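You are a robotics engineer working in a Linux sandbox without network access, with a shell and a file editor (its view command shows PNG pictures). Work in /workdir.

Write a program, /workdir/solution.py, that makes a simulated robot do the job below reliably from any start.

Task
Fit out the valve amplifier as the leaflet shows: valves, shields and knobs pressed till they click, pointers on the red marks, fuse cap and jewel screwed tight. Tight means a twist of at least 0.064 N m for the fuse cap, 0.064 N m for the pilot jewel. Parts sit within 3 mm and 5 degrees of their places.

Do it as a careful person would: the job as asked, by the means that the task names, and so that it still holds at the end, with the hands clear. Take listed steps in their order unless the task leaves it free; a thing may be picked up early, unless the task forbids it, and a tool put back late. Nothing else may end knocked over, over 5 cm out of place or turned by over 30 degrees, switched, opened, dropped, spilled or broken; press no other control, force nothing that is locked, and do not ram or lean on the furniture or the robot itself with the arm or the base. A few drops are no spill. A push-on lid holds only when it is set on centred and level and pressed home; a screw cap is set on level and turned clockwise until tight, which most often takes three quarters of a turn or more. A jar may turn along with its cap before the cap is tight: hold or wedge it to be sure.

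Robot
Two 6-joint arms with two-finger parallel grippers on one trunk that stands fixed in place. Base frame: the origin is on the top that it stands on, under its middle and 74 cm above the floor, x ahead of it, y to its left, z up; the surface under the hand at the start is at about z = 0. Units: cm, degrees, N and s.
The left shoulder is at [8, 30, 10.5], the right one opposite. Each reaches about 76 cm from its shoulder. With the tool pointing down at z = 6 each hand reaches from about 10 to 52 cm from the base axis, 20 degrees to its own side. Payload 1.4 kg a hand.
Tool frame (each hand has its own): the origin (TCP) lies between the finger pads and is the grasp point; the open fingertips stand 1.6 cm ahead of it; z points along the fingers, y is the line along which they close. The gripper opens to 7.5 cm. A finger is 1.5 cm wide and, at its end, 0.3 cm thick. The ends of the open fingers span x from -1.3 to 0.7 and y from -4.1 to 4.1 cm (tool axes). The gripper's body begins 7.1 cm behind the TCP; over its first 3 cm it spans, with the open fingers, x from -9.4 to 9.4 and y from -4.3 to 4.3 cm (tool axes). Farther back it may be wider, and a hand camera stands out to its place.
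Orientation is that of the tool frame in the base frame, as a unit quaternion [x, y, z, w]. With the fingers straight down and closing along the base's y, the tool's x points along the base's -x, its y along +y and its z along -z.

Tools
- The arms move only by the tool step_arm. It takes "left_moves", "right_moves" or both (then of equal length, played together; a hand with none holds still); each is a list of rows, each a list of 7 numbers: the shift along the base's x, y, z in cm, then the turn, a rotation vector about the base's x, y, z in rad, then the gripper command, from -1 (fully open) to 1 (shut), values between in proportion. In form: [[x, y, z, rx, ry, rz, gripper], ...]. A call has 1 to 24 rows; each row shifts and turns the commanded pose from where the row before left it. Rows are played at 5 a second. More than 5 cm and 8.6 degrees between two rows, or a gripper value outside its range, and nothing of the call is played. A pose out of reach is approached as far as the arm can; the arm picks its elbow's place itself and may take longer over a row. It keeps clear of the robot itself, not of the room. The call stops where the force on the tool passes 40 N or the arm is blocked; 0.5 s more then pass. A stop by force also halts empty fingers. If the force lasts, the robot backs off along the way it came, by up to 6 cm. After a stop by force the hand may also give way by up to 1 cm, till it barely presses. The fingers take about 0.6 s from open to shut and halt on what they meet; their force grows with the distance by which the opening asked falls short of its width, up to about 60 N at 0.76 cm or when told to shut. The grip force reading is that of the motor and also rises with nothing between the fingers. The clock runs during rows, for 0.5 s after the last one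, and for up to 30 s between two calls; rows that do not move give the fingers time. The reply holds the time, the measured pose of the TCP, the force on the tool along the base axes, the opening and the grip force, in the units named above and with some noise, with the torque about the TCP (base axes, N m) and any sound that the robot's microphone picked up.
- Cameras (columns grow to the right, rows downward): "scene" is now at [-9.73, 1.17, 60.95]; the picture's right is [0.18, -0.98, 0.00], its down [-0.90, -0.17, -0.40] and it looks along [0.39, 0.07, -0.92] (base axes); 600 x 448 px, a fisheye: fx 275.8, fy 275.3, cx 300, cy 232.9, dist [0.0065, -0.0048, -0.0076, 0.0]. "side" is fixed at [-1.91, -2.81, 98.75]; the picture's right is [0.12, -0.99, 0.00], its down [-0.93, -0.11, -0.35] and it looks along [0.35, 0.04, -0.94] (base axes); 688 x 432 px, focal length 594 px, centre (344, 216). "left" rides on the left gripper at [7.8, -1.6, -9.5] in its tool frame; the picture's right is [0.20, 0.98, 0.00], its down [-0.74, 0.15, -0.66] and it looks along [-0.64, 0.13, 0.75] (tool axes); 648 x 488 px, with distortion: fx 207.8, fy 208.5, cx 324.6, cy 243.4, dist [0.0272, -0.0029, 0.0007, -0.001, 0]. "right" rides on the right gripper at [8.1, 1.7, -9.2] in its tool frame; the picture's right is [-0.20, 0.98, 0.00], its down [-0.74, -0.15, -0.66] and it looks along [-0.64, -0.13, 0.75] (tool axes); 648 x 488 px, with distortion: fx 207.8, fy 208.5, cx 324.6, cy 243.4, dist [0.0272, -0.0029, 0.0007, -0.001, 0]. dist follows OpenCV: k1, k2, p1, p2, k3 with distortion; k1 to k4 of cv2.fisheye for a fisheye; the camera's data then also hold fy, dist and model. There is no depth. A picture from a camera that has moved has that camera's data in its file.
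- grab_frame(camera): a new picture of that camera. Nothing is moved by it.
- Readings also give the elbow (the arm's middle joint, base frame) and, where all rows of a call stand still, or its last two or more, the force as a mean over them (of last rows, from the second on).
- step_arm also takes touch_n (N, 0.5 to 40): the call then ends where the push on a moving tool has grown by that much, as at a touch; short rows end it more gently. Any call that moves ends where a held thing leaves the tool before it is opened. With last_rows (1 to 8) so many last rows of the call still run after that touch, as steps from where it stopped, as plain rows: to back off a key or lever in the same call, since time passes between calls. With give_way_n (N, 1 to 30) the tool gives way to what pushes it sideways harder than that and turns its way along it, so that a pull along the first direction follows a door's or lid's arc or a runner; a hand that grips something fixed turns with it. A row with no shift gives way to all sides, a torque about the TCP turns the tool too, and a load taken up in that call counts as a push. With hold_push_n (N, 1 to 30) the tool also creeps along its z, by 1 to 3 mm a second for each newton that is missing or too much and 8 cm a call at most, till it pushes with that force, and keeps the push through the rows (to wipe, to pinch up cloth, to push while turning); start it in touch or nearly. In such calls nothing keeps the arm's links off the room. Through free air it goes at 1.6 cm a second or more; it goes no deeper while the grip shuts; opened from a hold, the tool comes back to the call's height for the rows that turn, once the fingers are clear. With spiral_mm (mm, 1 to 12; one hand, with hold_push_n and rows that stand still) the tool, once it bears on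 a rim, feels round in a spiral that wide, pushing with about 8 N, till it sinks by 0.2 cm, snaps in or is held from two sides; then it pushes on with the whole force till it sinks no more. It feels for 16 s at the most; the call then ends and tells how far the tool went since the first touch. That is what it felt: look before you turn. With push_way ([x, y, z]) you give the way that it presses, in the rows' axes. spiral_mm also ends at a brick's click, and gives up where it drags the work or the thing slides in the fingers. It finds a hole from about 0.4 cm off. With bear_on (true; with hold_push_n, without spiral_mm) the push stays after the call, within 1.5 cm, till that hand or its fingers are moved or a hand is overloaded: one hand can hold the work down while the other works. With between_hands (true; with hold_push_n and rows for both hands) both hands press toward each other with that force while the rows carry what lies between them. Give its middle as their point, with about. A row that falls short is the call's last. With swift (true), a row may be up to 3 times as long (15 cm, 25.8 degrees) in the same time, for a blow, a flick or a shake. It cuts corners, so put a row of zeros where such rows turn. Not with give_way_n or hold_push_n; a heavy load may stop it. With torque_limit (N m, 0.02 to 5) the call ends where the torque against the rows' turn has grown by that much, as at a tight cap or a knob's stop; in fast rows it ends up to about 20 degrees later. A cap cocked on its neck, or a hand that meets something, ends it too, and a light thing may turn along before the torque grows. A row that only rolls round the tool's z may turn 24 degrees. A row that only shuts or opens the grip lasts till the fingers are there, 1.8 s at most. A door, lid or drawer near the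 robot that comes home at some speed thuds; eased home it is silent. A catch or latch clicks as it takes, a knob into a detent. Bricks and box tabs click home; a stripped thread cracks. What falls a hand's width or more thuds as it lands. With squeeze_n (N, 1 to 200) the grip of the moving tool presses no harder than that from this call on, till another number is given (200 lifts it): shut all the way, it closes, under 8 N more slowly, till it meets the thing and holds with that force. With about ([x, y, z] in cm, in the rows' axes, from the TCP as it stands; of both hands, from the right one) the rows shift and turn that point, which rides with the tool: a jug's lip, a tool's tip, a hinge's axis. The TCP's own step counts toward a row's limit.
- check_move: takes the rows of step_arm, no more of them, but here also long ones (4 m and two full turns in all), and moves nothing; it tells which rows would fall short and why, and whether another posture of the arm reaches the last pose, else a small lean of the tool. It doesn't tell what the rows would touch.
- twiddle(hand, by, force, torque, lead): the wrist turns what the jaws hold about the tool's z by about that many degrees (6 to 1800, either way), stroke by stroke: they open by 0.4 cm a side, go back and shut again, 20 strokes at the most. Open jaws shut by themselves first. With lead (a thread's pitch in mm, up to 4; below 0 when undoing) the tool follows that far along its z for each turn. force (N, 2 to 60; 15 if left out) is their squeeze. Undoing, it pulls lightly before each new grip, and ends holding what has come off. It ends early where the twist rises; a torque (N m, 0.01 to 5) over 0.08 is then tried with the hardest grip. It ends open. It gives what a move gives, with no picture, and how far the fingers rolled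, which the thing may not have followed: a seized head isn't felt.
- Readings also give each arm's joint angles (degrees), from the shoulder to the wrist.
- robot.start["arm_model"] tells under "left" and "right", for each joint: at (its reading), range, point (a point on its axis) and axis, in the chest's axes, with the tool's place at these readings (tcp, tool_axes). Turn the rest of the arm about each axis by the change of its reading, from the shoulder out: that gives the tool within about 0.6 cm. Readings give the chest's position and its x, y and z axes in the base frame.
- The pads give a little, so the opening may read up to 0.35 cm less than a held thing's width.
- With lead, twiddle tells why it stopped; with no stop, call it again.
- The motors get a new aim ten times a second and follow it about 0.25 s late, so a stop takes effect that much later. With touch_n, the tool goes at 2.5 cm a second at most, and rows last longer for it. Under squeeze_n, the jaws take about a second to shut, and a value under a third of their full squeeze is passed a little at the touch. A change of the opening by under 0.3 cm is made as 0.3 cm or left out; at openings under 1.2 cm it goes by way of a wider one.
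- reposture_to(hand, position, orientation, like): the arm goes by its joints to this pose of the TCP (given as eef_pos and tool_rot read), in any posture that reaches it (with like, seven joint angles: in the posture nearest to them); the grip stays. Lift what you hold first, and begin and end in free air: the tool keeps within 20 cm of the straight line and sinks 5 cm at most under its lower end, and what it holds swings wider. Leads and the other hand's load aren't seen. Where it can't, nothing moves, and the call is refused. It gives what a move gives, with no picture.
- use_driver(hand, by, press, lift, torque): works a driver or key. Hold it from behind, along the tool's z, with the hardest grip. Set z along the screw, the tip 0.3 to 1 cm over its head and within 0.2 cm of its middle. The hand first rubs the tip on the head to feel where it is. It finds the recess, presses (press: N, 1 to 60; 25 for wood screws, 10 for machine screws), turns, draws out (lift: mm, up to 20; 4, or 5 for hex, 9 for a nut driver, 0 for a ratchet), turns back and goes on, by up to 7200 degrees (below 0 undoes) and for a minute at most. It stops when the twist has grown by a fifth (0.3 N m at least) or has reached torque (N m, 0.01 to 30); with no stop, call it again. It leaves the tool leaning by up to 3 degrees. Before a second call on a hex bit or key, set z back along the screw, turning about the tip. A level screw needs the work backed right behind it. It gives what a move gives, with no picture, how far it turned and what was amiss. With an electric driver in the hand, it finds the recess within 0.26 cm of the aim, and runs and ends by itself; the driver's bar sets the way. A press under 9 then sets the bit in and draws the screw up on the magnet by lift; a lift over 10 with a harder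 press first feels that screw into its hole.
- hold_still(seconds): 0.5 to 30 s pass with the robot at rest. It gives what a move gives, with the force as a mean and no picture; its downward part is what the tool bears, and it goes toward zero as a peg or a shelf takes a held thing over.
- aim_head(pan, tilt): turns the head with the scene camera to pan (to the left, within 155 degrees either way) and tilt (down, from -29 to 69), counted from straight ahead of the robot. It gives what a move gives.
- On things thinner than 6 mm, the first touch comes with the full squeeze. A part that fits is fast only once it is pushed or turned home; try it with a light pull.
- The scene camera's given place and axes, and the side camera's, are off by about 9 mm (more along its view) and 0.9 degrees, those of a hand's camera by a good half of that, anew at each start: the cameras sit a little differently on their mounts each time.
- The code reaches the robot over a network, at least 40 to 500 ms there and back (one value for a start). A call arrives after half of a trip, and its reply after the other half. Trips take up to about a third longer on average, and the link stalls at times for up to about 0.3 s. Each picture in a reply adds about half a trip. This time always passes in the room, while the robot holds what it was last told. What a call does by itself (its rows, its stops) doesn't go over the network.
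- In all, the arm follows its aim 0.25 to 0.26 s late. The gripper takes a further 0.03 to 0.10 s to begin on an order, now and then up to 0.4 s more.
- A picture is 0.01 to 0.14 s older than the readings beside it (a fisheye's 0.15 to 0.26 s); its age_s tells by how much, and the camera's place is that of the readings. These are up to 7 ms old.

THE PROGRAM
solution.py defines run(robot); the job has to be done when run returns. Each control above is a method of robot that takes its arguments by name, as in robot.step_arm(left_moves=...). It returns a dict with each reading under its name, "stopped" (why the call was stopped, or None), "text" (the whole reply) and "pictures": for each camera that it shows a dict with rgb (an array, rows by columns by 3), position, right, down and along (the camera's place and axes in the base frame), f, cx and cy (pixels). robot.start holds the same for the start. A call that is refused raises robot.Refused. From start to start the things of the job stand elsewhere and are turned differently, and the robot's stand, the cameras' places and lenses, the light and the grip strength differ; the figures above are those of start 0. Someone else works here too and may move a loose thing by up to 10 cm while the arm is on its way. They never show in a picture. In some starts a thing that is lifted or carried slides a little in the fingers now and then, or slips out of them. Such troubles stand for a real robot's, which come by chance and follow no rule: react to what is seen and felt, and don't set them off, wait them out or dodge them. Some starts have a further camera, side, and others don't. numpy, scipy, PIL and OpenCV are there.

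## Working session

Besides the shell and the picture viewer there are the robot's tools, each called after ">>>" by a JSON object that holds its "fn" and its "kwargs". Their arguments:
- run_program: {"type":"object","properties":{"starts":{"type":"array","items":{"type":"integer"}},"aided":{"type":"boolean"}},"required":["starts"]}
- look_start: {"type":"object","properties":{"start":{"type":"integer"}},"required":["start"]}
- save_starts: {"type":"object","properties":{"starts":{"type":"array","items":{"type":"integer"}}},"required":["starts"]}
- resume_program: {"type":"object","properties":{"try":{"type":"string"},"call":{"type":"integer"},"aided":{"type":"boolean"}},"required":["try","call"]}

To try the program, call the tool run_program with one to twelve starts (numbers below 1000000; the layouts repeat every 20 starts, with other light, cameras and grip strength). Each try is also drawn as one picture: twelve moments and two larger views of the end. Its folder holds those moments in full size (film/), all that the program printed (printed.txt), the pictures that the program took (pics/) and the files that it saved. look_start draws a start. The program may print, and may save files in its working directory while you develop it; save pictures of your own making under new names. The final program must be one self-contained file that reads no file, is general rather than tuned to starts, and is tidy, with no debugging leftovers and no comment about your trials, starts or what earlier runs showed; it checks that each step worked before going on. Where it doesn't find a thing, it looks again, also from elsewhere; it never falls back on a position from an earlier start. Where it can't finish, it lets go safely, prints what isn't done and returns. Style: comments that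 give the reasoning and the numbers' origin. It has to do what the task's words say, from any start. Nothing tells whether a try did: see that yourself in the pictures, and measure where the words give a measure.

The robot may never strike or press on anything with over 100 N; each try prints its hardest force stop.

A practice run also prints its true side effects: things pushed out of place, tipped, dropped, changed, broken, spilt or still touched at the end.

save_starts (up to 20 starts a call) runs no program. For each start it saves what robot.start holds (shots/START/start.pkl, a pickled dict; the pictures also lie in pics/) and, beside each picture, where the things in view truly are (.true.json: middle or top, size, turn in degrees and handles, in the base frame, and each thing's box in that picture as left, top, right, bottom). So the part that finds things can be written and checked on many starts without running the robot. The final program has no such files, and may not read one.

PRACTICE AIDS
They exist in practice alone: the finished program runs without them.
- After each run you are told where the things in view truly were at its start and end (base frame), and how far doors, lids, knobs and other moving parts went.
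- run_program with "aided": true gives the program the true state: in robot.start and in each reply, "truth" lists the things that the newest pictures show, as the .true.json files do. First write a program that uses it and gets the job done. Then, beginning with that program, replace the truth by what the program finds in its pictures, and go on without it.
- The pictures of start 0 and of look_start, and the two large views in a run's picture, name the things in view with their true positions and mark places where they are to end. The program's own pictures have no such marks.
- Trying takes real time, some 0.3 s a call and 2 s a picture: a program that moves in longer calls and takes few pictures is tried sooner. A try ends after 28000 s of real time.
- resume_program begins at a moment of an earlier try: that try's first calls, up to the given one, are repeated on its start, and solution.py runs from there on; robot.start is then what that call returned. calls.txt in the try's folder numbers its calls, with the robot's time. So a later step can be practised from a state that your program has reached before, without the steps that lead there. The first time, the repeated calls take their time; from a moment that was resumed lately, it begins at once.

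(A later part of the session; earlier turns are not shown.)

```bash
cd /workdir; cat dev/p2_panel.py | cut -c1-200
```

```text
# ---------------------------------------------------------------------------------------------
# The arms' readings are millimetres and degrees off, so the hand cameras are placed by the
# lettering and dials on the panel, and each such fix teaches a model of the arms' errors.
# ---------------------------------------------------------------------------------------------

# The panel's print from x = 3 to -8 and y = 15 to -15 cm: 16 pixels a cm, 2 bits of ink a pixel.
PRINT_PER_CM = 16
PRINT = np.frombuffer(zlib.decompress(base64.b64decode("""
@PRINT@
""")), np.uint8)
PRINT = (PRINT[:, None] >> np.array([6, 4, 2, 0]) & 3).reshape(176, 480).astype(np.float32) / 3

# Marks on the print as (x, y, half height, half width). Whole words can be told apart from afar;
# small pieces stay usable where a finger or a part hides their neighbours.
ROWS_Y = (5.8, 0.0, -5.8)
WORDS = ([(2.3, 5.8, 0.4, 1.95), (-4.17, 12.2, 0.5, 1.8), (-4.17, -12.2, 0.5, 1.3),
          (-6.8, 11.85, 0.6, 2.8), (-6.8, -11.95, 0.5, 1.9)]
         + [(2.3, y, 0.4, 1.2) for y in ROWS_Y[1:]]
         + [(-7.55, y, 0.38, 1.35) for y in ROWS_Y]
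         + [(-0.4, y + 2.3, 0.45, 0.55) for y in ROWS_Y]
         + [(-3.5, y, 0.8, 1.25) for y in ROWS_Y])
PIECES = ([(2.3, y, 0.4, 0.7) for y in (7.0, 5.8, 4.6, 0.55, -0.55, -5.25, -6.35)]
          + [(-4.17, y, 0.45, 0.9) for y in (13.0, 11.3, -12.2)]
          + [(-6.8, y, 0.55, 0.95) for y in (13.6, 11.85, 10.1, -11.1, -12.8)]
          + [(-7.55, y + side, 0.38, 0.7) for y in ROWS_Y for side in (-0.6, 0.6)]
          + [(-0.4, y + 2.3, 0.42, 0.5) for y in ROWS_Y]
          + [(-3.3, y, 0.65, 0.4) for y in ROWS_Y]
          + [(x, y + side * dy, 0.35, 0.4) for y in ROWS_Y for side in (-1, 1)
             for x, dy in ((-3.87, 0.83), (-4.47, 1.43), (-5.3, 1.65), (-6.13, 1.43))])


def peak_offset(before, at, after):
    """Where a parabola through three samples has its top, counted from the middle one."""
    return 0.5 * (before - after) / np.minimum(before - 2 * at + after, -1e-9)


def match_print(view, camera, marks, reach, peaks):
    """Looks for marks within `reach` cm of where the camera (in the chassis frame) would see them.

    Gives the marks' numbers, their points on the panel and the pixels where they were found.
    """
    scale, pad = PRINT_PER_CM, int(reach * PRINT_PER_CM) + 1
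    edge = (pad + 8) / scale
    grid = level_grid((-8 - edge, 3 + edge), (-15 - edge, 15 + edge), 0, scale)
    pixels = view.pixels(grid, camera)
    green = cv2.GaussianBlur(view.sample(pixels, view.rgb[..., 1].copy()), (0, 0), 0.6)
    # Ink is the share of light missing against the paper nearby, so shadows drop out.
    paper = cv2.morphologyEx(cv2.GaussianBlur(green, (0, 0), 0.8), cv2.MORPH_CLOSE, np.ones((9, 9)))
    ink = np.clip(1 - (green + 4) / (paper + 4), -0.1, 1)
    sheet = cv2.copyMakeBorder(PRINT, *[pad + 8] * 4, cv2.BORDER_CONSTANT)
    taps = np.stack(np.meshgrid(np.arange(-6, 7), np.arange(-6, 7), indexing="ij"), -1)
    found = []
    for number, (x, y, high, wide) in enumerate(marks):
        row, col = int((3 + edge - x) * scale), int((15 + edge - y) * scale)
        high, wide = int(high * scale), int(wide * scale)
        slope = np.stack([pixels[row + 1, col], pixels[row, col + 1]], 1) - pixels[row, col, :, None]
        coarsest = np.linalg.svd(slope, compute_uv=False)[1] * scale  # pixels a cm
        if not view.inside(pixels[row, col], 4) or coarsest < 2.5:
            continue
        # Blur the print as the camera does: by about 0.7 of its pixels.
        blur = np.exp(-0.5 * np.sum((taps @ slope.T) ** 2, -1) / 0.7 ** 2).astype(np.float32)
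        patch = sheet[row - high - 6:row + high + 7, col - wide - 6:col + wide + 7]
        patch = cv2.filter2D(patch, -1, blur / blur.sum())[6:-6, 6:-6]
        area = ink[row - high - pad:row + high + pad + 1, col - wide - pad:col + wide + pad + 1]
        score = cv2.matchTemplate(area, patch, cv2.TM_CCOEFF_NORMED)
        for _ in range(peaks):
            v, u = np.unravel_index(score.argmax(), score.shape)
            if score[v, u] < (0.5 if peaks > 1 else 0.68):
                break
            contrast = area[v:v + 2 * high + 1, u:u + 2 * wide + 1].std() / patch.std()
            if 0 < min(u, v) and max(u, v) < 2 * pad and 0.25 < contrast < 2:
                shift = np.array([v + peak_offset(*score[v - 1:v + 2, u]) - pad,
                                  u + peak_offset(*score[v, u - 1:u + 2]) - pad, 0]) / scale
                found.append((number, grid[row, col], view.pixels(grid[row, col] - shift, camera)))
            score[max(v - 5, 0):v + 6, max(u - 8, 0):u + 9] = 0
    return [np.array(column) for column in zip(*found)] if found else [np.zeros(0)] * 3


class Calibration:
    """A Kalman filter over both arms' errors and the chassis' place.

    For each arm: joint offsets (rad), sag (rad per N m), the camera's seat on the hand (cm and
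    rad, tool axes) and a rest that holds only near the present pose (cm and rad, base axes).
    """

    OFFSET, SAG, SEAT, REST = (slice(6 * k, 6 * k + 6) for k in range(4))
    FIRST = {"left": 0, "right": 24}
    CHASSIS = slice(48, 51)
    REST_SPREAD = np.r_[[0.15] * 3, np.radians([0.35] * 3)]

    def __init__(self, arms, seats):
        self.arms, self.seats = arms, seats
        # The spreads follow the task's figures: 2 to 6 degrees at the tool, 5 mm at the camera.
        spread = np.r_[np.radians([1, 1.5, 1.5, 2, 2, 2]), np.radians([0.1, 0.3, 0.3, 0.5, 0.5, 0.1]),
                       [0.5] * 3, np.radians([0.6] * 3), self.REST_SPREAD]
        self.state = np.zeros(51)
        self.cover = np.diag(np.r_[spread, spread, 0, 0, 0] ** 2)
        self.last_seen = {}

    def set_chassis(self, x, y, degrees, spread):
        self.state[self.CHASSIS] = x, y, np.radians(degrees)
        self.cover[self.CHASSIS, :] = self.cover[:, self.CHASSIS] = 0
        self.cover[self.CHASSIS, self.CHASSIS] = np.diag([spread, spread, spread / 25]) ** 2

    def located(self):
        """Whether a hand camera has seen the chassis; the head alone may be 4 cm off."""
        return self.cover[48, 48] < 1.5 ** 2

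    def chassis(self, state=None):
        x, y, angle = (self.state if state is None else state)[self.CHASSIS]
        return pose([x, y, PANEL_HEIGHT], turn(UP * angle))

    def kept(self, side, read):
        """The share of the rest that still holds: it fades over some 8 cm or 25 degrees."""
        step = step_between(self.last_seen.get(side, read), read)
        return np.exp(-np.linalg.norm(step[:3]) / 8 - np.linalg.norm(step[3:]) / 0.45)

    def tool(self, side, read, joints, state=None):
        """The tool's true pose in the chassis frame for a reading."""
        own = (self.state if state is None else state)[self.FIRST[side]:]
        arm = self.arms[side]
        error = own[self.OFFSET] + own[self.SAG] * arm.weight_torques(joints)
        true = arm.forward(joints + np.degrees(error)) @ inverse(arm.forward(joints)) @ read
        return inverse(self.chassis(state)) @ nudged(true, own[self.REST] * self.kept(side, read))

    def seat(self, side, state=None):
        """The camera's true pose in the tool frame."""
        own = (self.state if state is None else state)[self.FIRST[side]:]
        return nudged(self.seats[side], own[self.SEAT])

    def camera(self, side, read, joints, state):
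        """The camera's pose in the chassis frame, and its step for a change of the state."""
        chassis = self.chassis(state)
        tool = chassis @ self.tool(side, read, joints, state)
        camera, arm = tool @ self.seat(side, state), self.arms[side]
        slope = np.zeros((6, 51))
        own = slope[:, self.FIRST[side]:]
        own[:, self.OFFSET] = arm.jacobian(joints, camera[:3, 3])
        own[:, self.SAG] = own[:, self.OFFSET] * arm.weight_torques(joints)
        own[:, self.SEAT] = np.kron(np.eye(2), tool[:3, :3])
        own[:, self.REST] = np.eye(6)
        own[:3, 21:24] = np.cross(np.eye(3), camera[:3, 3] - tool[:3, 3]).T
        slope[:2, 48:50] = -np.eye(2)
        slope[:, 50] = -np.r_[np.cross(UP, camera[:3, 3] - chassis[:3, 3]), UP]
        return inverse(chassis) @ camera, np.kron(np.eye(2), chassis[:3, :3].T) @ slope

    def updated(self, model, seen, noise, state):
        """State and covariance after pixels `seen`; model(state) gives pixels and their slopes."""
        for lenience in (8, 4, 2, 2):
            pixels, slope = model(state)
            miss = np.linalg.norm(seen - pixels, axis=1)
            spread = np.repeat(noise ** 2 + (miss / lenience) ** 2 + (miss > 6 * lenience * noise) * 1e4, 2)
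            slope = slope.reshape(-1, 51)
            gain = np.linalg.solve(slope @ self.cover @ slope.T + np.diag(spread), slope @ self.cover).T
            state = self.state + gain @ ((seen - pixels).ravel() + slope @ (state - self.state))
        cover = self.cover - gain @ slope @ self.cover
        return state, (cover + cover.T) / 2

    def place(self, view, side, joints):
        """Sets the view's true pose, from the panel's print as far as it is in sight."""
        read = view.given @ inverse(self.seats[side])
        rest = np.arange(51)[self.FIRST[side]:][self.REST]
        fade = np.ones(51)
        fade[rest] = 0.9 * self.kept(side, read)
        self.state, self.cover = self.state * fade, self.cover * np.outer(fade, fade)
        self.cover[rest, rest] += (1 - fade[rest] ** 2) * self.REST_SPREAD ** 2
        self.cover[self.CHASSIS, self.CHASSIS] += np.diag([0.01, 0.01, 0.0004]) ** 2
        self.last_seen[side] = read

        def model(points):
            def predict(state):
                camera, slope = self.camera(side, read, joints, state)
                pixels, moves = view.pixel_slopes(points, camera)
                return pixels, moves @ slope
            return predict

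        def camera(state):
            return self.camera(side, read, joints, state)[0]

        for state in (*self.guess_from_words(view, model, camera(self.state)), self.state):
            for reach in (0.4, 0.25):
                _, points, seen = match_print(view, camera(state), PIECES, reach, 1)
                if len(points) < 4:
                    break
                state, cover = self.updated(model(points), seen, 0.25, state)
            else:
                marks = int((np.linalg.norm(model(points)(state)[0] - seen, axis=1) < 0.8).sum())
                if marks >= max(4, 0.6 * len(points)):
                    self.state, self.cover, view.marks = state, cover, marks
                    break
        view.frame = camera(self.state)
        return view

    def learn_fingertips(self, side, views):
        """Ties the camera to the grip, from views with fully open jaws before changing ground.

        Only the fingers are dark in all of them, so the brightest of each pixel outlines them.
        """
        bright = np.max([cv2.GaussianBlur(view.rgb.mean(2), (0, 0), 0.5) for view in views], 0)
        tips = np.array([[0.6, -3.88, 1.6], [0.6, 3.88, 1.6]])  # the corners toward the camera
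        along, across = np.meshgrid(np.arange(-35, 22, 0.2), np.arange(-30, 30, 0.2), indexing="ij")
        seen = []
        for tip in tips:
            end, root = views[0].pixels([tip, tip - [0.6, 0, 3]], self.seat(side))
            way = unit(end - root)
            normal = way[::-1] * [1, -1]
            grey = views[0].sample(end + along[..., None] * way + across[..., None] * normal, bright)
            labels = cv2.connectedComponents(np.uint8(grey < np.percentile(grey, [3, 60]).mean()))[1]
            finger = labels == np.bincount(labels[0], labels[0] > 0).argmax()
            last = along[finger].max()
            seen.append(end + way * last + normal * across[finger & (along > last - 2)].mean())

        def predict(state):
            pixels, moves = views[0].pixel_slopes(tips, self.seat(side, state))
            slope = np.zeros((2, 2, 51))
            slope[..., self.FIRST[side]:][..., self.SEAT] = moves
            return pixels, slope

        if np.abs(predict(self.state)[0] - seen).max() > 12:
            return False
        self.state, self.cover = self.updated(predict, np.array(seen), 0.4, self.state)
        return True

    def guess_from_words(self, view, model, camera):
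        """A list with the state that up to three whole words suggest and most others agree with."""
        numbers, points, seen = match_print(view, camera, WORDS, 3.5 if self.located() else 6.5, 2)
        if not len(points):
            return []
        pixels, slope = model(points)(self.state)
        flat, miss = slope.reshape(-1, 51), (seen - pixels).ravel()
        joint = flat @ self.cover @ flat.T
        best, guesses = 0.5 if self.located() else 3.0, []  # the rows look alike while the place is vague
        for size in (1, 2, 3):
            for chosen in map(np.array, itertools.combinations(range(len(points)), size)):
                rows = (2 * chosen[:, None] + [0, 1]).ravel()
                pull = np.linalg.solve(joint[np.ix_(rows, rows)] + 0.7 * np.eye(2 * size), miss[rows])
                left = np.linalg.norm((miss - joint[:, rows] @ pull).reshape(-1, 2), axis=1)
                score = np.exp(-(left / 3) ** 2).sum() - pull @ miss[rows] / 40
                if score > best:
                    best, guesses = score, [self.state + self.cover @ flat[rows].T @ pull]
        return guesses
```

```bash
cd /workdir; cat dev/p3_parts.py
```

```text
# ---------------------------------------------------------------------------------------------
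# The parts, and finding them by their edges
# ---------------------------------------------------------------------------------------------

HALF_TURN = pose(np.zeros(3), yaw(180))
DARK, ANY, LIGHT = 1, 0, -1  # the shade inside an edge, which runs anticlockwise round that inside


def sides(shade, low, high):
    """Both outlines of a round piece from (radius, z) to (radius, z), as rows of an edge table.

    A row holds a point, the edge's direction there and its shade; x is toward the camera. From
    about eight radii away the outline lies 83 degrees round from the front.
    """
    low, high = np.array(low), np.array(high)
    count = max(3, round(np.linalg.norm(high - low) / 0.4))
    rows = []
    for share in (np.arange(count) + 0.5) / count:
        (radius, z), (outward, upward) = low + share * (high - low), unit(high - low)
        for way in (1, -1):
            out = yaw(83 * way)[:, 0]
            rows.append([*(radius * out + z * UP), *(way * (outward * out + upward * UP)), shade])
    return rows


def arc(shade, radius, z, first=-70, last=70):
    """A piece of a ring, in degrees from the front."""
    count = max(6, round(np.radians(last - first) * radius / 0.3))
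    turns = [yaw(angle) for angle in np.linspace(first, last, count)]
    return [[*(radius * axes[:, 0] + z * UP), *axes[:, 1], shade] for axes in turns]


def strip(shade, z, *corners, pitch=0.22):
    """Straight level edges from corner to corner; these turn with the part, not with the camera."""
    rows = []
    for first, second in itertools.pairwise(np.array(corners, float)):
        count = max(2, round(np.linalg.norm(second - first) / pitch))
        rows += [[*(first + (k + 0.5) / count * (second - first)), z, *unit(second - first), 0, shade]
                 for k in range(count)]
    return rows


def facing(frames, view):
    """The cosine of the angle from each frame's x to the camera."""
    return (unit(view.frame[:3, 3] - frames[..., :3, 3]) * frames[..., :3, 0]).sum(-1)


class Shape:
    """The edges that a part shows, in its own frame: z up its axis from its lowest point."""

    def __init__(self, rings, dome=None, strips=(), lie=None):
        self.rings, self.strips = np.reshape(rings, (-1, 7)), np.reshape(strips, (-1, 7))
        self.dome = dome  # (shade, radius, height, z of its widest ring)
        self.lie = lie  # for a part on its side: its own frame in an upright one under its middle
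        self.size = len(self.rings) + len(self.strips) + 12 * bool(dome)

    def edges(self, eyes):
        """Points, directions and shades as seen from each of the eyes (in the part's frame)."""
        table = np.repeat(self.rings[None], len(eyes), 0)
        distance = np.hypot(eyes[:, :1], eyes[:, 1:2])
        if self.dome:
            shade, radius, height, z = self.dome
            rise = np.arctan2((eyes[:, 2:] - z) / height, distance / radius)
            back, up, angle = -radius * np.sin(rise), height * np.cos(rise), np.linspace(0.15, 2.99, 12)
            sin, cos = np.sin(angle), np.cos(angle)
            rows = np.broadcast_arrays(back * sin, radius * cos, z + up * sin,
                                       back * cos, -radius * sin, up * cos, shade)
            table = np.concatenate([table, np.stack(rows, -1)], 1)
        cos, sin = eyes[:, :1] / distance, eyes[:, 1:2] / distance
        for x, y in ((0, 1), (3, 4)):
            table[..., x], table[..., y] = (cos * table[..., x] - sin * table[..., y],
                                            sin * table[..., x] + cos * table[..., y])
        table = np.concatenate([table, np.repeat(self.strips[None], len(eyes), 0)], 1)
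        return table[..., :3], table[..., 3:6], table[0, :, 6]

    def outline(self, view, frames, hide):
        """The edges of the part at several poses: points, pixels, outward normals, shades, and
        whether each is in sight; hide(points, view) tells which aren't."""
        if self.lie is not None:  # the end toward the eye counts as its top
            frames = frames @ np.where(facing(frames, view)[:, None, None] > 0, self.lie, HALF_TURN @ self.lie)
        back = frames[:, :3, :3].transpose(0, 2, 1)
        eyes = ((view.frame[:3, 3] - frames[:, None, :3, 3]) @ frames[:, :3, :3])[:, 0]
        points, ways, shades = self.edges(eyes)
        points = points @ back + frames[:, None, :3, 3]
        pixels = view.pixels(points)
        along = unit(view.pixels(points + 0.01 * ways @ back) - pixels)
        return points, pixels, along[..., ::-1] * [-1, 1], shades, view.inside(pixels, 4) & ~hide(points, view)

    def evidence(self, view, frames, hide, blur):
        """For each pose: how many of its edge points the picture bears out, and how many it shows."""
        sums = []
        for first in range(0, len(frames), 2000):
            _, pixels, normals, shades, shown = self.outline(view, frames[first:first + 2000], hide)
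            field = view.sample(pixels, view.edge_field(blur), cv2.INTER_LINEAR)
            sums.append([(edge_agreement(field, normals, shades) * shown).sum(1), shown.sum(1)])
        return np.hstack(sums)

    def score(self, views, frames, hide, blur=0.7):
        """How well the pictures' edges agree with each pose: 0 by chance, near 1 at best."""
        agreed, shown = sum(self.evidence(view, frames, hide, blur) for view in views)
        return agreed / np.maximum(shown, 0.4 * self.size * len(views))

    def fit(self, views, frame, expected, cover, hide):
        """The pose near `frame` that puts the edges on the pictures' edges.

        `cover` is the covariance of the step (see nudged) from the `expected` pose.
        """
        offsets = np.arange(-12, 13) / 4
        for width in (1.6, 1.2, 0.9, 0.7, 0.7):
            normal = np.linalg.inv(cover)
            pull = normal @ step_between(frame, expected)
            for view in views:
                points, pixels, normals, shades, shown = self.outline(view, frame[None], hide)
                points, pixels, normals = points[0], pixels[0], normals[0]
                across = pixels[:, None] + offsets[:, None] * normals[:, None]
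                profile = np.mean([view.sample(across + aside * normals[:, None, ::-1] * [-1, 1])
                                   for aside in (-1, 0, 1)], 0)
                rise = profile[:, 4:] - profile[:, :-4]
                rise = np.where(shades[:, None, None], np.maximum(rise * shades[:, None, None], 0), rise)
                strength = np.linalg.norm(rise, axis=-1)
                peaks = (strength[:, 1:-1] >= strength[:, :-2]) & (strength[:, 1:-1] > strength[:, 2:])
                appeal = peaks * np.sqrt(strength[:, 1:-1]) * np.exp(-0.5 * (offsets[3:-3] / width) ** 2)
                miss = offsets[3:-3][appeal.argmax(1)]
                field = view.sample((pixels + miss[:, None] * normals)[None], view.edge_field(0.7))[0]
                weight = np.clip(edge_agreement(field, normals, shades), 0, 1) * peaks.any(1)
                # Neighbours share their errors, so a point counts as good to 0.7 pixels only.
                weight *= shown[0] / (1 + (miss / width) ** 2) ** 2 / 0.7 ** 2
                moved = [carry(nudged(frame, step) @ inverse(frame), points) for step in 1e-4 * np.eye(6)]
                slope = ((view.pixels(moved) - pixels) * normals).sum(-1).T / 1e-4
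                normal = normal + slope.T @ (weight[:, None] * slope)
                pull = pull + slope.T @ (weight * miss)
            frame = nudged(frame, np.linalg.solve(normal, pull))
        return frame


def edge_agreement(field, normals, shades):
    across = (field * normals).sum(-1)
    fitting = np.where(across * shades >= 0, across ** 2, 0)
    return fitting - ((field ** 2).sum(-1) - across ** 2)


def finger_flare(z):
    """The x of a finger's edge away from the camera; the other edge is straight, at x = 0.75."""
    return np.interp(-z, [-1.6, 0, 2, 5.3], [-0.6, -2.1, -4.2, -9.4])


def behind_fingers(points, eye, tool, width):
    """Which points a finger hides from the eye, with 1.5 mm to spare."""
    points, eye = carry(inverse(tool), points), carry(inverse(tool), eye)
    hidden = np.zeros(points.shape[:-1], bool)
    for y in (width / 2 + np.array([0.15, 0.5])) * [[1], [-1]]:
        for face in y:
            share = (face - points[..., 1]) / (eye[1] - points[..., 1] + 1e-9)
            x, _, z = np.moveaxis(points + share[..., None] * (eye - points), -1, 0)
            hidden |= (share > 0) & (share < 1) & (z < 1.75) & (x < 0.9) & (x > finger_flare(z) - 0.15)
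    return hidden


def below(z):
    return lambda points, view: points[..., 2] < z


def heading_of(frame):
    return np.degrees(np.arctan2(frame[1, 0], frame[0, 0]))


def standing(place, z, heading):
    return pose([place[0], place[1], z], yaw(heading))


def upright(points, degrees=0):
    """Poses at an array of points."""
    frames = np.tile(pose(np.zeros(3), yaw(degrees)), (points.size // 3, 1, 1))
    frames[:, :3, 3] = points.reshape(-1, 3)
    return frames


def octal_shape(base, length):
    """A big valve: dark base, light mica disc, glass, and the dark mirror under its top."""
    return Shape(sides(DARK, (1.57, 1.2), (1.64, base)) + arc(DARK, 1.55, 1.12) + arc(ANY, 1.34, base + 0.62)
                 + sides(ANY, (1.5, base + 0.5), (1.5, length - 1.3)) + arc(ANY, 1.32, length - 1.46),
                 dome=(ANY, 1.38, 0.8, length - 1.15))


@dataclasses.dataclass(eq=False)
class Kind:
    """A kind of part. Heights count from its foot, or for the foot itself from the panel."""

    name: str
    shape: Shape
    radius: float
    length: float
    width: float    # the jaws' opening when they hold it
    squeeze: float  # N
    tips: float     # how high the fingertips end on it
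    ahead: float    # how far ahead of the TCP the pads take it
    rim: float      # the foot's height where it first meets its seat,
    entered: float  # below which it has gone in,
    home: float     # and where it ends
    racked: bool = False
    ground: float = MAT_Z  # its foot's height where it waits
    hole: tuple = ()       # the edge of the hole that it stands in, where its own edges are too few
    twists: tuple = ()     # the headings, from its own, at which it can be taken; any if none
    becomes: object = None  # the kind that it is once it has been set down

    def __post_init__(self):
        shape, self.becomes = self.shape, self.becomes or self
        self.at_rest = Shape([*shape.rings, *self.hole], shape.dome, shape.strips, shape.lie)

    def grip(self, tilt, twist=0):
        """The tool's pose on the part; the hand heads `twist` degrees off the part's x."""
        axes = pointing(tilt, twist)
        over_tips = -axes[2, 2] * (1.6 - self.ahead) + 0.6 * abs(axes[2, 0])
        return pose(UP * (self.tips + over_tips) - axes[:, 2] * self.ahead, axes)

    def foot(self):
        """The frame that it is set down by, in the one that it is found by."""
        return self.shape.lie if self is FALLEN else np.eye(4)

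    def opening(self):
        return round(self.width + (0.9 if self is KNOB else 1.2 if self.twists else 1.7), 1)

    def hull(self):
        ring = [self.radius * yaw(angle)[:, 0] for angle in range(0, 360, 60)]
        return np.vstack([ring + UP * z for z in np.linspace(0, self.length, 4)])


RECTIFIER = Kind("rectifier valve", octal_shape(3.5, 7.8), 1.65, 7.8, 3.0, 45, 3.75, 0, 1.2, 1.18, 0.08, True, -4.82)
POWER = Kind("power valve", octal_shape(3.0, 9.2), 1.65, 9.2, 3.0, 45, 3.6, 0, 1.2, 1.18, 0.08, True, -4.82)
PREAMP = Kind("preamp valve", Shape(
    sides(ANY, (1.05, 1.0), (1.05, 4.4)) + sides(DARK, (0.57, 1.5), (0.57, 3.1)) + sides(DARK, (0.89, 3.7), (0.89, 4.1))
    + arc(DARK, 0.55, 1.4, -50, 50) + arc(ANY, 0.88, 3.82) + arc(ANY, 0.86, 1.24), dome=(ANY, 0.93, 0.7, 4.15)),
    1.05, 5.3, 2.0, 45, 2.2, 0.2, 0.8, 0.9, 0.13, True)
SHIELD = Kind("valve shield", Shape(
    sides(ANY, (1.51, 0.1), (1.51, 5.6)) + arc(ANY, 1.5, 0) + arc(ANY, 1.4, 5.84, 105, 255)
    + arc(ANY, 1.42, 5.85) + arc(DARK, 0.48, 5.85, 0, 320)),
    1.5, 5.85, 2.9, 45, 2.8, 0, 5.3, 1.0, 0)
FUSE = Kind("fuse", Shape(
    sides(ANY, (0.3, 0.1), (0.3, 2.5)) + sides(DARK, (0.3, 2.5), (0.3, 3.1)) + arc(ANY, 0.28, 0)
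    + arc(ANY, 0.28, 3.19, 105, 255) + arc(ANY, 0.28, 3.19)),
    0.3, 3.2, 0.55, 15, 2.15, 1.1, 1.7, 0.5, 0, True, hole=arc(DARK, 0.42, 1.72, -110, 110))
CAP = Kind("fuse cap", Shape(
    sides(DARK, (1.04, 0.05), (1.04, 2.5)) + arc(DARK, 1.03, 0) + arc(DARK, 0.95, 2.68, 105, 255) + arc(ANY, 0.9, 2.68)),
    1.05, 2.7, 2.0, 20, 1.1, 0.8, 3.2, 1.4, 0.93)
JEWEL = Kind("pilot jewel", Shape(
    arc(DARK, 1.02, 1.16, -85, 85) + arc(ANY, 1.03, -0.04) + sides(ANY, (1.05, 0.1), (1.05, 1.1)),
    dome=(DARK, 0.81, 0.83, 1.12)),
    1.05, 1.9, 2.0, 20, 0.35, 1.1, 1.4, 0.72, 0.33)
KNOB = Kind("pointer knob", Shape(
    sides(DARK, (1.12, 0.05), (1.12, 1.1)) + arc(DARK, 1.12, 0),
    strips=strip(LIGHT, 2.15, (0.35, -0.09), (1.7, -0.09)) + strip(LIGHT, 2.15, (1.7, 0.09), (0.35, 0.09))
    + strip(ANY, 2.15, (1.5, 0.12), (0.6, 0.47), (-1.28, 0.47), (-1.28, -0.47), (0.6, -0.47), (1.5, -0.12))),
    1.15, 2.2, 0.9, 55, 1.4, 1.2, 1.33, 1.15, 0.28, twists=(0,))

LYING = pose([-SHIELD.length / 2, 0, SHIELD.radius], turn([0, np.pi / 2, 0]))
# Grips that serve only to set a part down better. The jaws can hold a knob's skirt up to 33 degrees
# off its bar before they touch that. A fallen shield is stood up by a grip along its axis; where
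# there is no room for that, it is first moved as it lies, held by its side or by its ends.
SKIRT = dataclasses.replace(KNOB, width=2.2, squeeze=30, tips=0.35, twists=(-28, 28), becomes=KNOB)
FALLEN = dataclasses.replace(
    SHIELD, radius=3, length=3, tips=0.4, ahead=0.8, twists=(0, 180), becomes=SHIELD,
    shape=Shape(sides(ANY, (1.51, 0.1), (1.51, 5.6)) + 2 * arc(ANY, 1.5, 0) + arc(ANY, 1.47, 5.83, 0, 345), lie=LYING))
BY_SIDE = dataclasses.replace(FALLEN, tips=0.7, becomes=FALLEN)
BY_ENDS = dataclasses.replace(BY_SIDE, width=5.75, twists=(-90, 90))
CLOSED_END = Shape(arc(DARK, 0.48, 5.85, 0, 330), lie=LYING)  # the small hole
OPEN_END = Shape(arc(DARK, 1.3, 5.85, 40, 320) + arc(LIGHT, 1.53, 5.85, 95, 265), lie=LYING)  # the lit rim

# From the head: the light panel, the transformers' feet on it, and the foot of the dark front.
CHASSIS = Shape([], strips=(
    strip(LIGHT, 0, (2, 16), (-8.5, 16), (-8.5, -16), (2, -16), pitch=1) + strip(LIGHT, 0, (8.5, -8.5), (8.5, 8.5), pitch=1)
    + strip(DARK, 0, (2.3, 14.8), (2.3, 9.2), pitch=1) + strip(DARK, 0, (2.3, -9.2), (2.3, -14.8), pitch=1)
    + strip(DARK, MAT_Z, (-8.5, 16), (-8.5, -16), pitch=1.5)))


@dataclasses.dataclass(eq=False)
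class Part:
    kind: Kind
    frame: np.ndarray  # of its foot, where it was last seen standing
    score: float = 1.0  # how surely it was seen

    def serves_as(self, kind):
        return self.kind.becomes is kind.becomes


def redness(views, point):
    """From 0 on grey to 1 on a deep red, in the view where the point is the reddest."""
    colours = np.array([view.sample(view.pixels(point)[None, None])[0, 0] for view in views])
    return np.clip(3 * (colours[:, 0] - 2 * colours[:, 1]) / (colours[:, 0] + 20), 0, 1).max()


def top_end_ahead(views, frame, hide):
    """Whether a fallen shield's closed end is toward the frame's x; views that face an end tell."""
    votes, near = 0, frame @ upright(level_grid((-0.4, 0.4), (-0.4, 0.4), 0, 10))
    for view in views:
        closed, hollow = (shape.score([view], near, hide).max() for shape in (CLOSED_END, OPEN_END))
        cosine = facing(frame, view)
        votes += (closed - hollow - 0.1) * np.sign(cosine) * max(abs(cosine) - 0.25, 0)  # a small ring fits by chance
    return votes > 0


def find_parts(views, kind, grid, hide):
    """The six likeliest parts of a kind on a level grid of 2.5 mm.

    Away from the panel's print each view is a few millimetres off, so each may shift the part.
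    """
    shape, scores, parts = Shape(kind.at_rest.rings, kind.at_rest.dome, (), kind.shape.lie), -1, []
    for degrees in range(0, 180, 12) if kind is FALLEN else [0]:  # the round edges first
        frames, agreed, shown = upright(grid, degrees), 0, 0
        for view in views:
            sums = shape.evidence(view, frames, hide, 1.0).reshape(2, *grid.shape[:2])
            agreed, shown = agreed + cv2.dilate(sums[0], np.ones((3, 3))), shown + sums[1]
        scores = np.maximum(scores, agreed / np.maximum(shown, 0.5 * shape.size * len(views)))
    turns = np.arange(0, 360, 8) if kind.twists else [0]
    for _ in range(6):
        x, y, z = peak = grid[np.unravel_index(scores.argmax(), scores.shape)]
        scores[np.linalg.norm(grid - peak, axis=-1) < 1.5] = -1
        near = level_grid((x - 0.5, x + 0.5), (y - 0.5, y + 0.5), z, 8).reshape(-1, 3)
        frames = np.vstack([upright(near, degrees) for degrees in turns])
        sums = np.array([kind.at_rest.evidence(view, frames, hide, 0.7) for view in views])
        sums = sums.reshape(len(views), 2, len(turns), len(near))
        best = sums[:, 0].max(-1).sum(0).argmax()
        agreed, shown = sums[:, 0, best], sums[:, 1, best].mean(-1)
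        place = np.average(near[agreed.argmax(-1)], 0, np.maximum(agreed.max(-1), 0.01))
        score = agreed.max(-1).sum() / max(shown.sum(), 0.5 * kind.at_rest.size * len(views))
        frame = standing(place, z, turns[best])
        if kind is JEWEL:  # its few edges fit many a round thing, but nothing else is so red
            score += 0.4 * redness(views, place + UP * 1.5) - 0.2
        if kind is FALLEN and not top_end_ahead(views, frame, hide):
            frame = frame @ HALF_TURN
        parts.append(Part(kind, frame, score))
    return parts
```

```bash
cd /workdir; cat dev/p4_motion.py
```

```text
# ---------------------------------------------------------------------------------------------
# Moving a hand
# ---------------------------------------------------------------------------------------------

WIDE_OPEN = 7.5
MAST = np.array([[0, 0, z, 3.5] for z in range(0, 50, 4)])  # balls (x, y, z, radius) in the base frame
STIFFNESS = np.array([80, 80, 80, 10, 10, 10.0])  # N m/rad: force reading against joint lag


@functools.cache
def hand_points(width):
    """Points on the fingers, the palm and the camera, in the tool frame."""
    points = []
    for z in (1.6, 0.8, 0, -1, -2, -3, -4.3, -5.3, -7):
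        thick = np.interp(-z, [-1.6, 0, 7], [0.3, 0.45, 2.0])
        for x in np.linspace(0.75, finger_flare(z), 3 + int(-finger_flare(z) / 1.3)):
            points += [[x, side * (width / 2 + out), z] for side in (-1, 1) for out in (0, thick)]
    points += [[x, y, z] for x in (-9.4, -6, -3, 0, 3.5) for y in (-4.3, -2, 0, 2, 4.3) for z in (-7.1, -11)]
    points += [[x, y, z] for x, z in ((7.8, -8.3), (6, -10), (10, -10.5)) for y in (-3.2, 0, 3.2)]
    return np.array(points)


class Obstacles:
    """What a hand must keep clear of, in the chassis frame: fixed blocks and upright posts."""

    # (middle x, middle y, half length, half width, top): the body, the two transformers, the
    # leaflet with the shelves behind, and the mat.
    BLOCKS = np.array([[0, 0, 8.5, 16, 0], [5.3, 12, 3.1, 2.9, 5.2], [5.3, -12, 3.1, 2.9, 5.2],
                       [26, 0, 10, 60, 8], [0, 0, 60, 60, MAT_Z]])

    def __init__(self):
        self.posts = {}  # (x, y, radius, top) of each loose part and each seat

    def table(self, skip):
        return np.reshape([post for key, post in self.posts.items() if key not in skip], (-1, 4))

    def gap(self, points, skip=()):
        """The least distance from the points to anything; below 0 where one is inside."""
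        points, posts = points[:, None], self.table(skip)
        aside = np.hstack([(np.abs(points[..., :2] - self.BLOCKS[:, :2]) - self.BLOCKS[:, 2:4]).max(-1),
                           np.linalg.norm(points[..., :2] - posts[:, :2], axis=-1) - posts[:, 2]])
        above = points[..., 2] - np.r_[self.BLOCKS[:, 4], posts[:, 3]]
        inside = np.minimum(np.maximum(aside, above), 0)
        return (np.hypot(np.maximum(aside, 0), np.maximum(above, 0)) + inside).min()

    def hide(self, points, eye, skip=()):
        """Which points a post or a transformer hides from the eye."""
        hidden = np.zeros(points.shape[:-1], bool)
        ray = eye - points
        run = np.linalg.norm(ray[..., :2], axis=-1)
        for x, y, radius, top in [*self.table(skip), *self.BLOCKS[1:3, [0, 1, 2, 4]]]:
            to_post = [x, y] - points[..., :2]
            along = (to_post * ray[..., :2]).sum(-1) / run
            half_chord = radius ** 2 - (to_post ** 2).sum(-1) + along ** 2
            entry = np.maximum(along - np.sqrt(np.abs(half_chord)), 0)
            hidden |= (half_chord > 0) & (along > 0) & (points[..., 2] + ray[..., 2] * entry / run < top)
        return hidden


class Hand:
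    """One arm. Goals are true poses of the tool in the chassis frame; `command` and `read` are in
    the base frame, as the motors count."""

    def __init__(self, robot, side, calibration, obstacles):
        self.robot, self.side, self.calibration, self.obstacles = robot, side, calibration, obstacles
        self.sign = 1 if side == "left" else -1
        self.arm = calibration.arms[side]
        self.other = self.stopped = None
        self.opening = WIDE_OPEN
        self.part, self.held = None, None  # what the jaws hold, and its pose in the tool frame
        self.grasped, self.belief = None, None  # that pose at the grasp, and how it may have slipped
        self.lead = np.zeros(6)  # degrees by which the joints are sent past their goal
        self.keep_off = 6.5  # cm from its own foot's axis; nearer, the robot holds the hand back
        self.clicks = 0  # how many have been heard in this hand's calls
        self.note(robot.start)
        self.command = self.read

    def note(self, reply):
        side = self.side
        self.read = pose(reply[side + "_eef_pos"], Rotation.from_quat(reply[side + "_tool_rot"]).as_matrix())
        self.angles = [float(angle) for angle in reply[side + "_joint angles"]]
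        coarse = np.array(self.angles)[Arm.JOINTS]
        fine = self.arm.solve(self.read, coarse)
        self.joints = coarse if fine is None else fine
        self.width = reply[side + "_gripper_width"]

    def call(self, control, **arguments):
        try:
            reply = control(**arguments)
        except self.robot.Refused as refusal:
            raise Failed(f"the robot refused a call: {refusal}") from None
        self.clicks += bool(re.search("heard:.*(snap|click)", reply["text"]))
        return reply

    def step(self, rows, **options):
        reply = self.call(self.robot.step_arm, **{self.side + "_moves": rows}, **options)
        self.note(reply)
        self.other.note(reply)
        self.stopped = reply["stopped"] or ("out of reach" if "out of reach" in reply["text"] else None)

    def relax(self):
        """Commands the pose that the tool has: after a stop or a search the robot has changed
        the command by an unknown amount, and only reposture_to takes an absolute one."""
        self.command = self.read
        quaternion = Rotation.from_matrix(self.read[:3, :3]).as_quat()
        self.note(self.call(self.robot.reposture_to, hand=self.side, position=self.read[:3, 3].tolist(),
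                            orientation=quaternion.tolist(), like=self.angles))

    def has_lost_part(self):
        return self.part is not None and self.width < 0.5 * self.part.kind.width

    def true(self):
        return self.calibration.tool(self.side, self.read, self.joints)

    def joints_for(self, goal, near=None):
        """The joint readings at which the tool truly is at the goal, or None."""
        read, joints = self.calibration.chassis() @ goal, self.joints if near is None else near
        for _ in range(3):
            joints = self.arm.solve(read, joints)
            if joints is None:
                return None
            read = read @ inverse(self.calibration.tool(self.side, read, joints)) @ goal
        return self.arm.solve(read, joints)

    def outward(self, place):
        """The heading from the arm's foot to a place."""
        way = place - carry(inverse(self.calibration.chassis()), self.arm.foot)
        return np.degrees(np.arctan2(way[1], way[0]))

    def need_joints(self, goal):
        joints = self.joints_for(goal)
        if self.arm.room(joints) < 0:
            raise Failed(f"the {self.side} arm can't reach {goal[:3, 3].round(1)}")
        return joints

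    def leaned(self, goal):
        """The goal, tilted about the jaws' line as far as the wrist needs that high up."""
        goals = [goal @ pose(np.zeros(3), turn([0, -lean, 0])) for lean in np.radians(range(0, 33, 4))]
        return next((goal for goal in goals if self.arm.room(self.joints_for(goal)) > 1.5), goal)

    def look(self):
        picture = self.call(self.robot.grab_frame, camera=self.side)["pictures"][self.side]
        view = self.calibration.place(View(picture), self.side, self.joints)
        self.read = view.given @ inverse(self.calibration.seats[self.side])
        view.fingers = [(hand.true(), hand.width) for hand in (self, self.other)]
        return view

    def jaws(self):
        return float(np.clip(1 - 2 * self.opening / WIDE_OPEN, -1, 1))

    def play(self, poses, **options):
        """Commands the poses one a row. True if all were played as asked."""
        rows = []
        for before, after in itertools.pairwise([self.command, *poses]):
            step = step_between(before, after)
            count = int(max(np.linalg.norm(step[:3]) / 4.5, np.linalg.norm(step[3:]) / 0.14)) + 1
            rows += [[*map(float, step / count), self.jaws()]] * count
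        for first in range(0, len(rows), 24):
            chunk = rows[first:first + 24]
            self.step(chunk, **options)
            for row in chunk:
                self.command = nudged(self.command, np.array(row[:6]))
            if self.stopped:
                self.relax()
            if self.has_lost_part():
                raise Failed(f"the {self.part.kind.name} slipped out of the fingers")
            if self.stopped:
                return False
        return True

    def play_joints(self, path, **options):
        low, high = self.arm.low + 0.3, self.arm.high - 0.3
        poses = [self.arm.forward(np.clip(joints + self.lead, low, high)) for joints in path]
        return self.play(poses, **options)

    def move(self, path):
        if not self.play_joints(path):
            self.keep_off += 0.5 * (self.stopped == "out of reach")
            raise Failed(f"the {self.side} arm was stopped: {self.stopped}")

    def grip(self, opening, squeeze=None):
        self.opening = opening
        self.play([self.command] * 3, **({} if squeeze is None else {"squeeze_n": squeeze}))

    def slide(self, goal, pace=0.6):
        """A straight move at `pace` cm a row."""
        start = self.arm.forward(self.arm.solve(self.command, self.joints) - self.lead)
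        step = step_between(start, self.arm.forward(self.need_joints(goal)))
        count = int(max(np.linalg.norm(step[:3]), 20 * np.linalg.norm(step[3:])) / pace) + 1
        path = [self.joints]
        for share in np.linspace(0, 1, count + 1)[1:]:
            joints = self.arm.solve(nudged(start, step * share), path[-1])
            path.append(path[-1] if joints is None else joints)
        self.move(path[1:] + path[-1:])

    def arrive(self, path, within, tries):
        """Goes along a path of joint angles in free air till it ends `within` so many cm of its end.

        Friction holds each joint about half a degree (3 mm at the tool) behind its command, and
        it sticks on small corrections. So the whole way is gone again, led by what was missing.
        """
        tip = self.arm.forward(path[-1]) @ (np.eye(4) if self.held is None else self.held)
        for tries_left in reversed(range(tries)):
            self.move(path)
            lag = path[-1] - self.joints
            miss = self.arm.jacobian(path[-1], tip[:3, 3])[:3] @ np.radians(lag)
            if np.linalg.norm(miss * [1, 1, 0.5]) < within or not tries_left:
                return
            self.lead = np.clip(self.lead + 0.8 * lag, -2.5, 2.5)

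    def settle(self, goal, within, tries=3):
        """Comes to rest at the goal, ready to go on down: each joint backs off by more than twice
        its friction and comes in the way that it will go on."""
        wanted = self.need_joints(goal)
        slope = self.arm.jacobian(wanted, self.arm.forward(wanted)[:3, 3])
        way = np.degrees(np.linalg.solve(slope, np.r_[-1.2 * UP, 0, 0, 0]))
        back = np.where(way < -0.2, -1, 1) * np.maximum(np.abs(way), 1.8)  # idle joints always one way
        self.arrive(wanted - np.outer([1, 1, 0.7, 0.4, 0.15, 0, 0], back), within, tries)

    def press(self, goal, forces):
        """Keeps the tool at the goal while the held part is pressed down, one force (N) a row.

        The wrist is eight times softer than the arm, so a command straight below would fold it
        and push sideways; each joint is led by just the torque that it has to bear.
        """
        joints = self.need_joints(goal)
        tip = (self.arm.forward(joints) @ self.held)[:3, 3]
        per_newton = np.degrees(self.arm.jacobian(joints, tip)[:3].T @ -UP / 100 / STIFFNESS)
        return self.play_joints(joints + np.outer(forces, per_newton))

    def feel_in(self):
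        """Lets the robot feel round in a spiral of 3 mm, where the held part bears on a rim."""
        self.step([[0.0] * 6 + [self.jaws()]], hold_push_n=4, spiral_mm=3, push_way=[0, 0, -1])
        self.relax()

    def outline(self, joints):
        """Balls (x, y, z, radius) round the forearm, the wrist and the hand, against the other arm."""
        tool, points, axes = self.arm.chain(joints)
        motor = points[4] + (points[4] - points[5]) @ axes[4] * axes[4] / 2  # it sticks out of the wrist
        balls = [[*p, 4.8] for p in np.linspace(points[2], points[3], 6)] + [[*motor, 5.8], [*points[5], 5]]
        hand = ((0, 0, -8.5, 6.5), (-6, 0, -7.5, 5.5), (8, 0, -10, 3.5), (-1.5, 0, -3, 5), (0, 0, 0, 4))
        return np.array(balls + [[*carry(tool, ball[:3]), ball[3]] for ball in hand])

    def apart(self, joints, others=None):
        """The gap to the head's mast and the other arm, where it is or at the joint angles `others`."""
        mine = self.outline(joints)
        theirs = np.vstack([MAST, self.other.outline(self.other.joints if others is None else others)])
        return (np.linalg.norm(mine[:, None, :3] - theirs[:, :3], axis=-1) - mine[:, 3:] - theirs[:, 3]).min()

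    def gap(self, points, skip=()):
        """The least distance from points of this hand to the obstacles and to its own foot."""
        from_foot = carry(self.calibration.chassis(), points) - self.arm.foot * [1, 1, 0]
        from_foot[:, 2] = np.maximum(from_foot[:, 2] - 10.5, 0)  # up to the shoulder
        return min(self.obstacles.gap(points, skip), np.linalg.norm(from_foot, axis=1).min() - self.keep_off)

    def clearance(self, joints, skip=()):
        """The gap round the hand and its load on a journey; the racks' top counts as the floor."""
        tool = self.calibration.tool(self.side, self.arm.forward(joints), joints)
        points = carry(tool, hand_points(round(max(self.width, self.opening), 1)))
        if self.part:
            points = np.vstack([points, carry(tool @ self.held, self.part.kind.becomes.hull())])
        return min(self.gap(points, skip), points[:, 2].min() - RACK_Z)

    def path_through(self, stations):
        """Rows of joint angles through the stations, about 1.8 cm or 6 degrees apart."""
        path = []
        for first, second in itertools.pairwise(stations):
            step = step_between(self.arm.forward(first), self.arm.forward(second))
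            count = int(max(np.linalg.norm(step[:3]) / 1.8, np.abs(second - first).max() / 6)) + 1
            path += list(np.linspace(first, second, count + 1)[1:]) + [second]
        return path

    def lifted(self, joints, height, back):
        """Joints for the tool higher up and nearer; it leans forward as far as the wrist needs."""
        tool = self.arm.forward(joints)
        out = (tool[:3, 3] - self.arm.foot) * [1, 1, 0]
        outward = unit(out)
        back = min(back, np.linalg.norm(out) - 22)  # any nearer, the camera meets the shoulder
        for lean in np.radians([0, 8, 16, 24, 32, 45]):
            step = np.r_[UP * height - outward * back, np.cross(outward, UP) * lean]
            found = self.arm.solve(nudged(tool, step), joints)
            if self.arm.room(found) > 1.5:
                return found
        return None

    def way_to(self, end, skip):
        """The lowest arch to these joints that keeps 1.5 cm clear, or as much as its ends do."""
        start = self.joints
        ends = [(self.arm.forward(joints)[:3, 3], self.clearance(joints, skip)) for joints in (start, end)]
        apart = min(2.0, self.apart(start), self.apart(end))

        def shortfall(joints):
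            place = self.arm.forward(joints)[:3, 3]
            wanted = min([1.5] + [0.8 * gap + 0.1 * np.linalg.norm(place - at) for at, gap in ends])
            return max(wanted - self.clearance(joints, skip), apart - self.apart(joints) - 0.5)

        best, best_path = 0.5, None
        lowest = min(at[2] for at, _ in ends)
        for over, back in [(None, 0), *itertools.product((2, 4, 6, 9, 12, 16, 20), (0, 4, 9))]:
            stations = [start, end]
            if over:
                stations[1:1] = [self.lifted(joints, max(lowest + over - at[2], 1), back)
                                 for joints, (at, _) in zip((start, end), ends)]
            if any(joints is None for joints in stations):
                continue
            path, worst = self.path_through(stations), 0
            for joints in path:
                worst = max(worst, shortfall(joints))
                if worst >= best:
                    break
            if worst < best:
                best, best_path = worst, path
            if best <= 0:
                break
        return best_path

    def travel(self, goal, skip=(), make_room=True):
        """Goes to the goal through free air; the other hand steps back if it is in the way."""
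        end = self.need_joints(goal)
        path = self.way_to(end, skip) if self.apart(end) > 2 or not make_room else None
        if path is None and make_room:
            self.other.step_back()
            path = self.way_to(end, skip)
        if path is None:
            raise Failed(f"the {self.side} arm has no clear way to {goal[:3, 3].round(1)}")
        self.move(path)

    def aimed(self, place, tilt, heading):
        """A pose for the left hand, mirrored for the right; tilted more and turned less as needed."""
        for more in (0, 8, 16, 24, 32):
            goal = pose(np.multiply(place, [1, self.sign, 1]), pointing(tilt + more, self.sign * heading * (1 - more / 40)))
            if self.arm.room(self.joints_for(goal)) > 3:
                break
        return goal

    def step_back(self):
        self.travel(self.aimed([-1, 26, 9], 25, 0), make_room=False)
```

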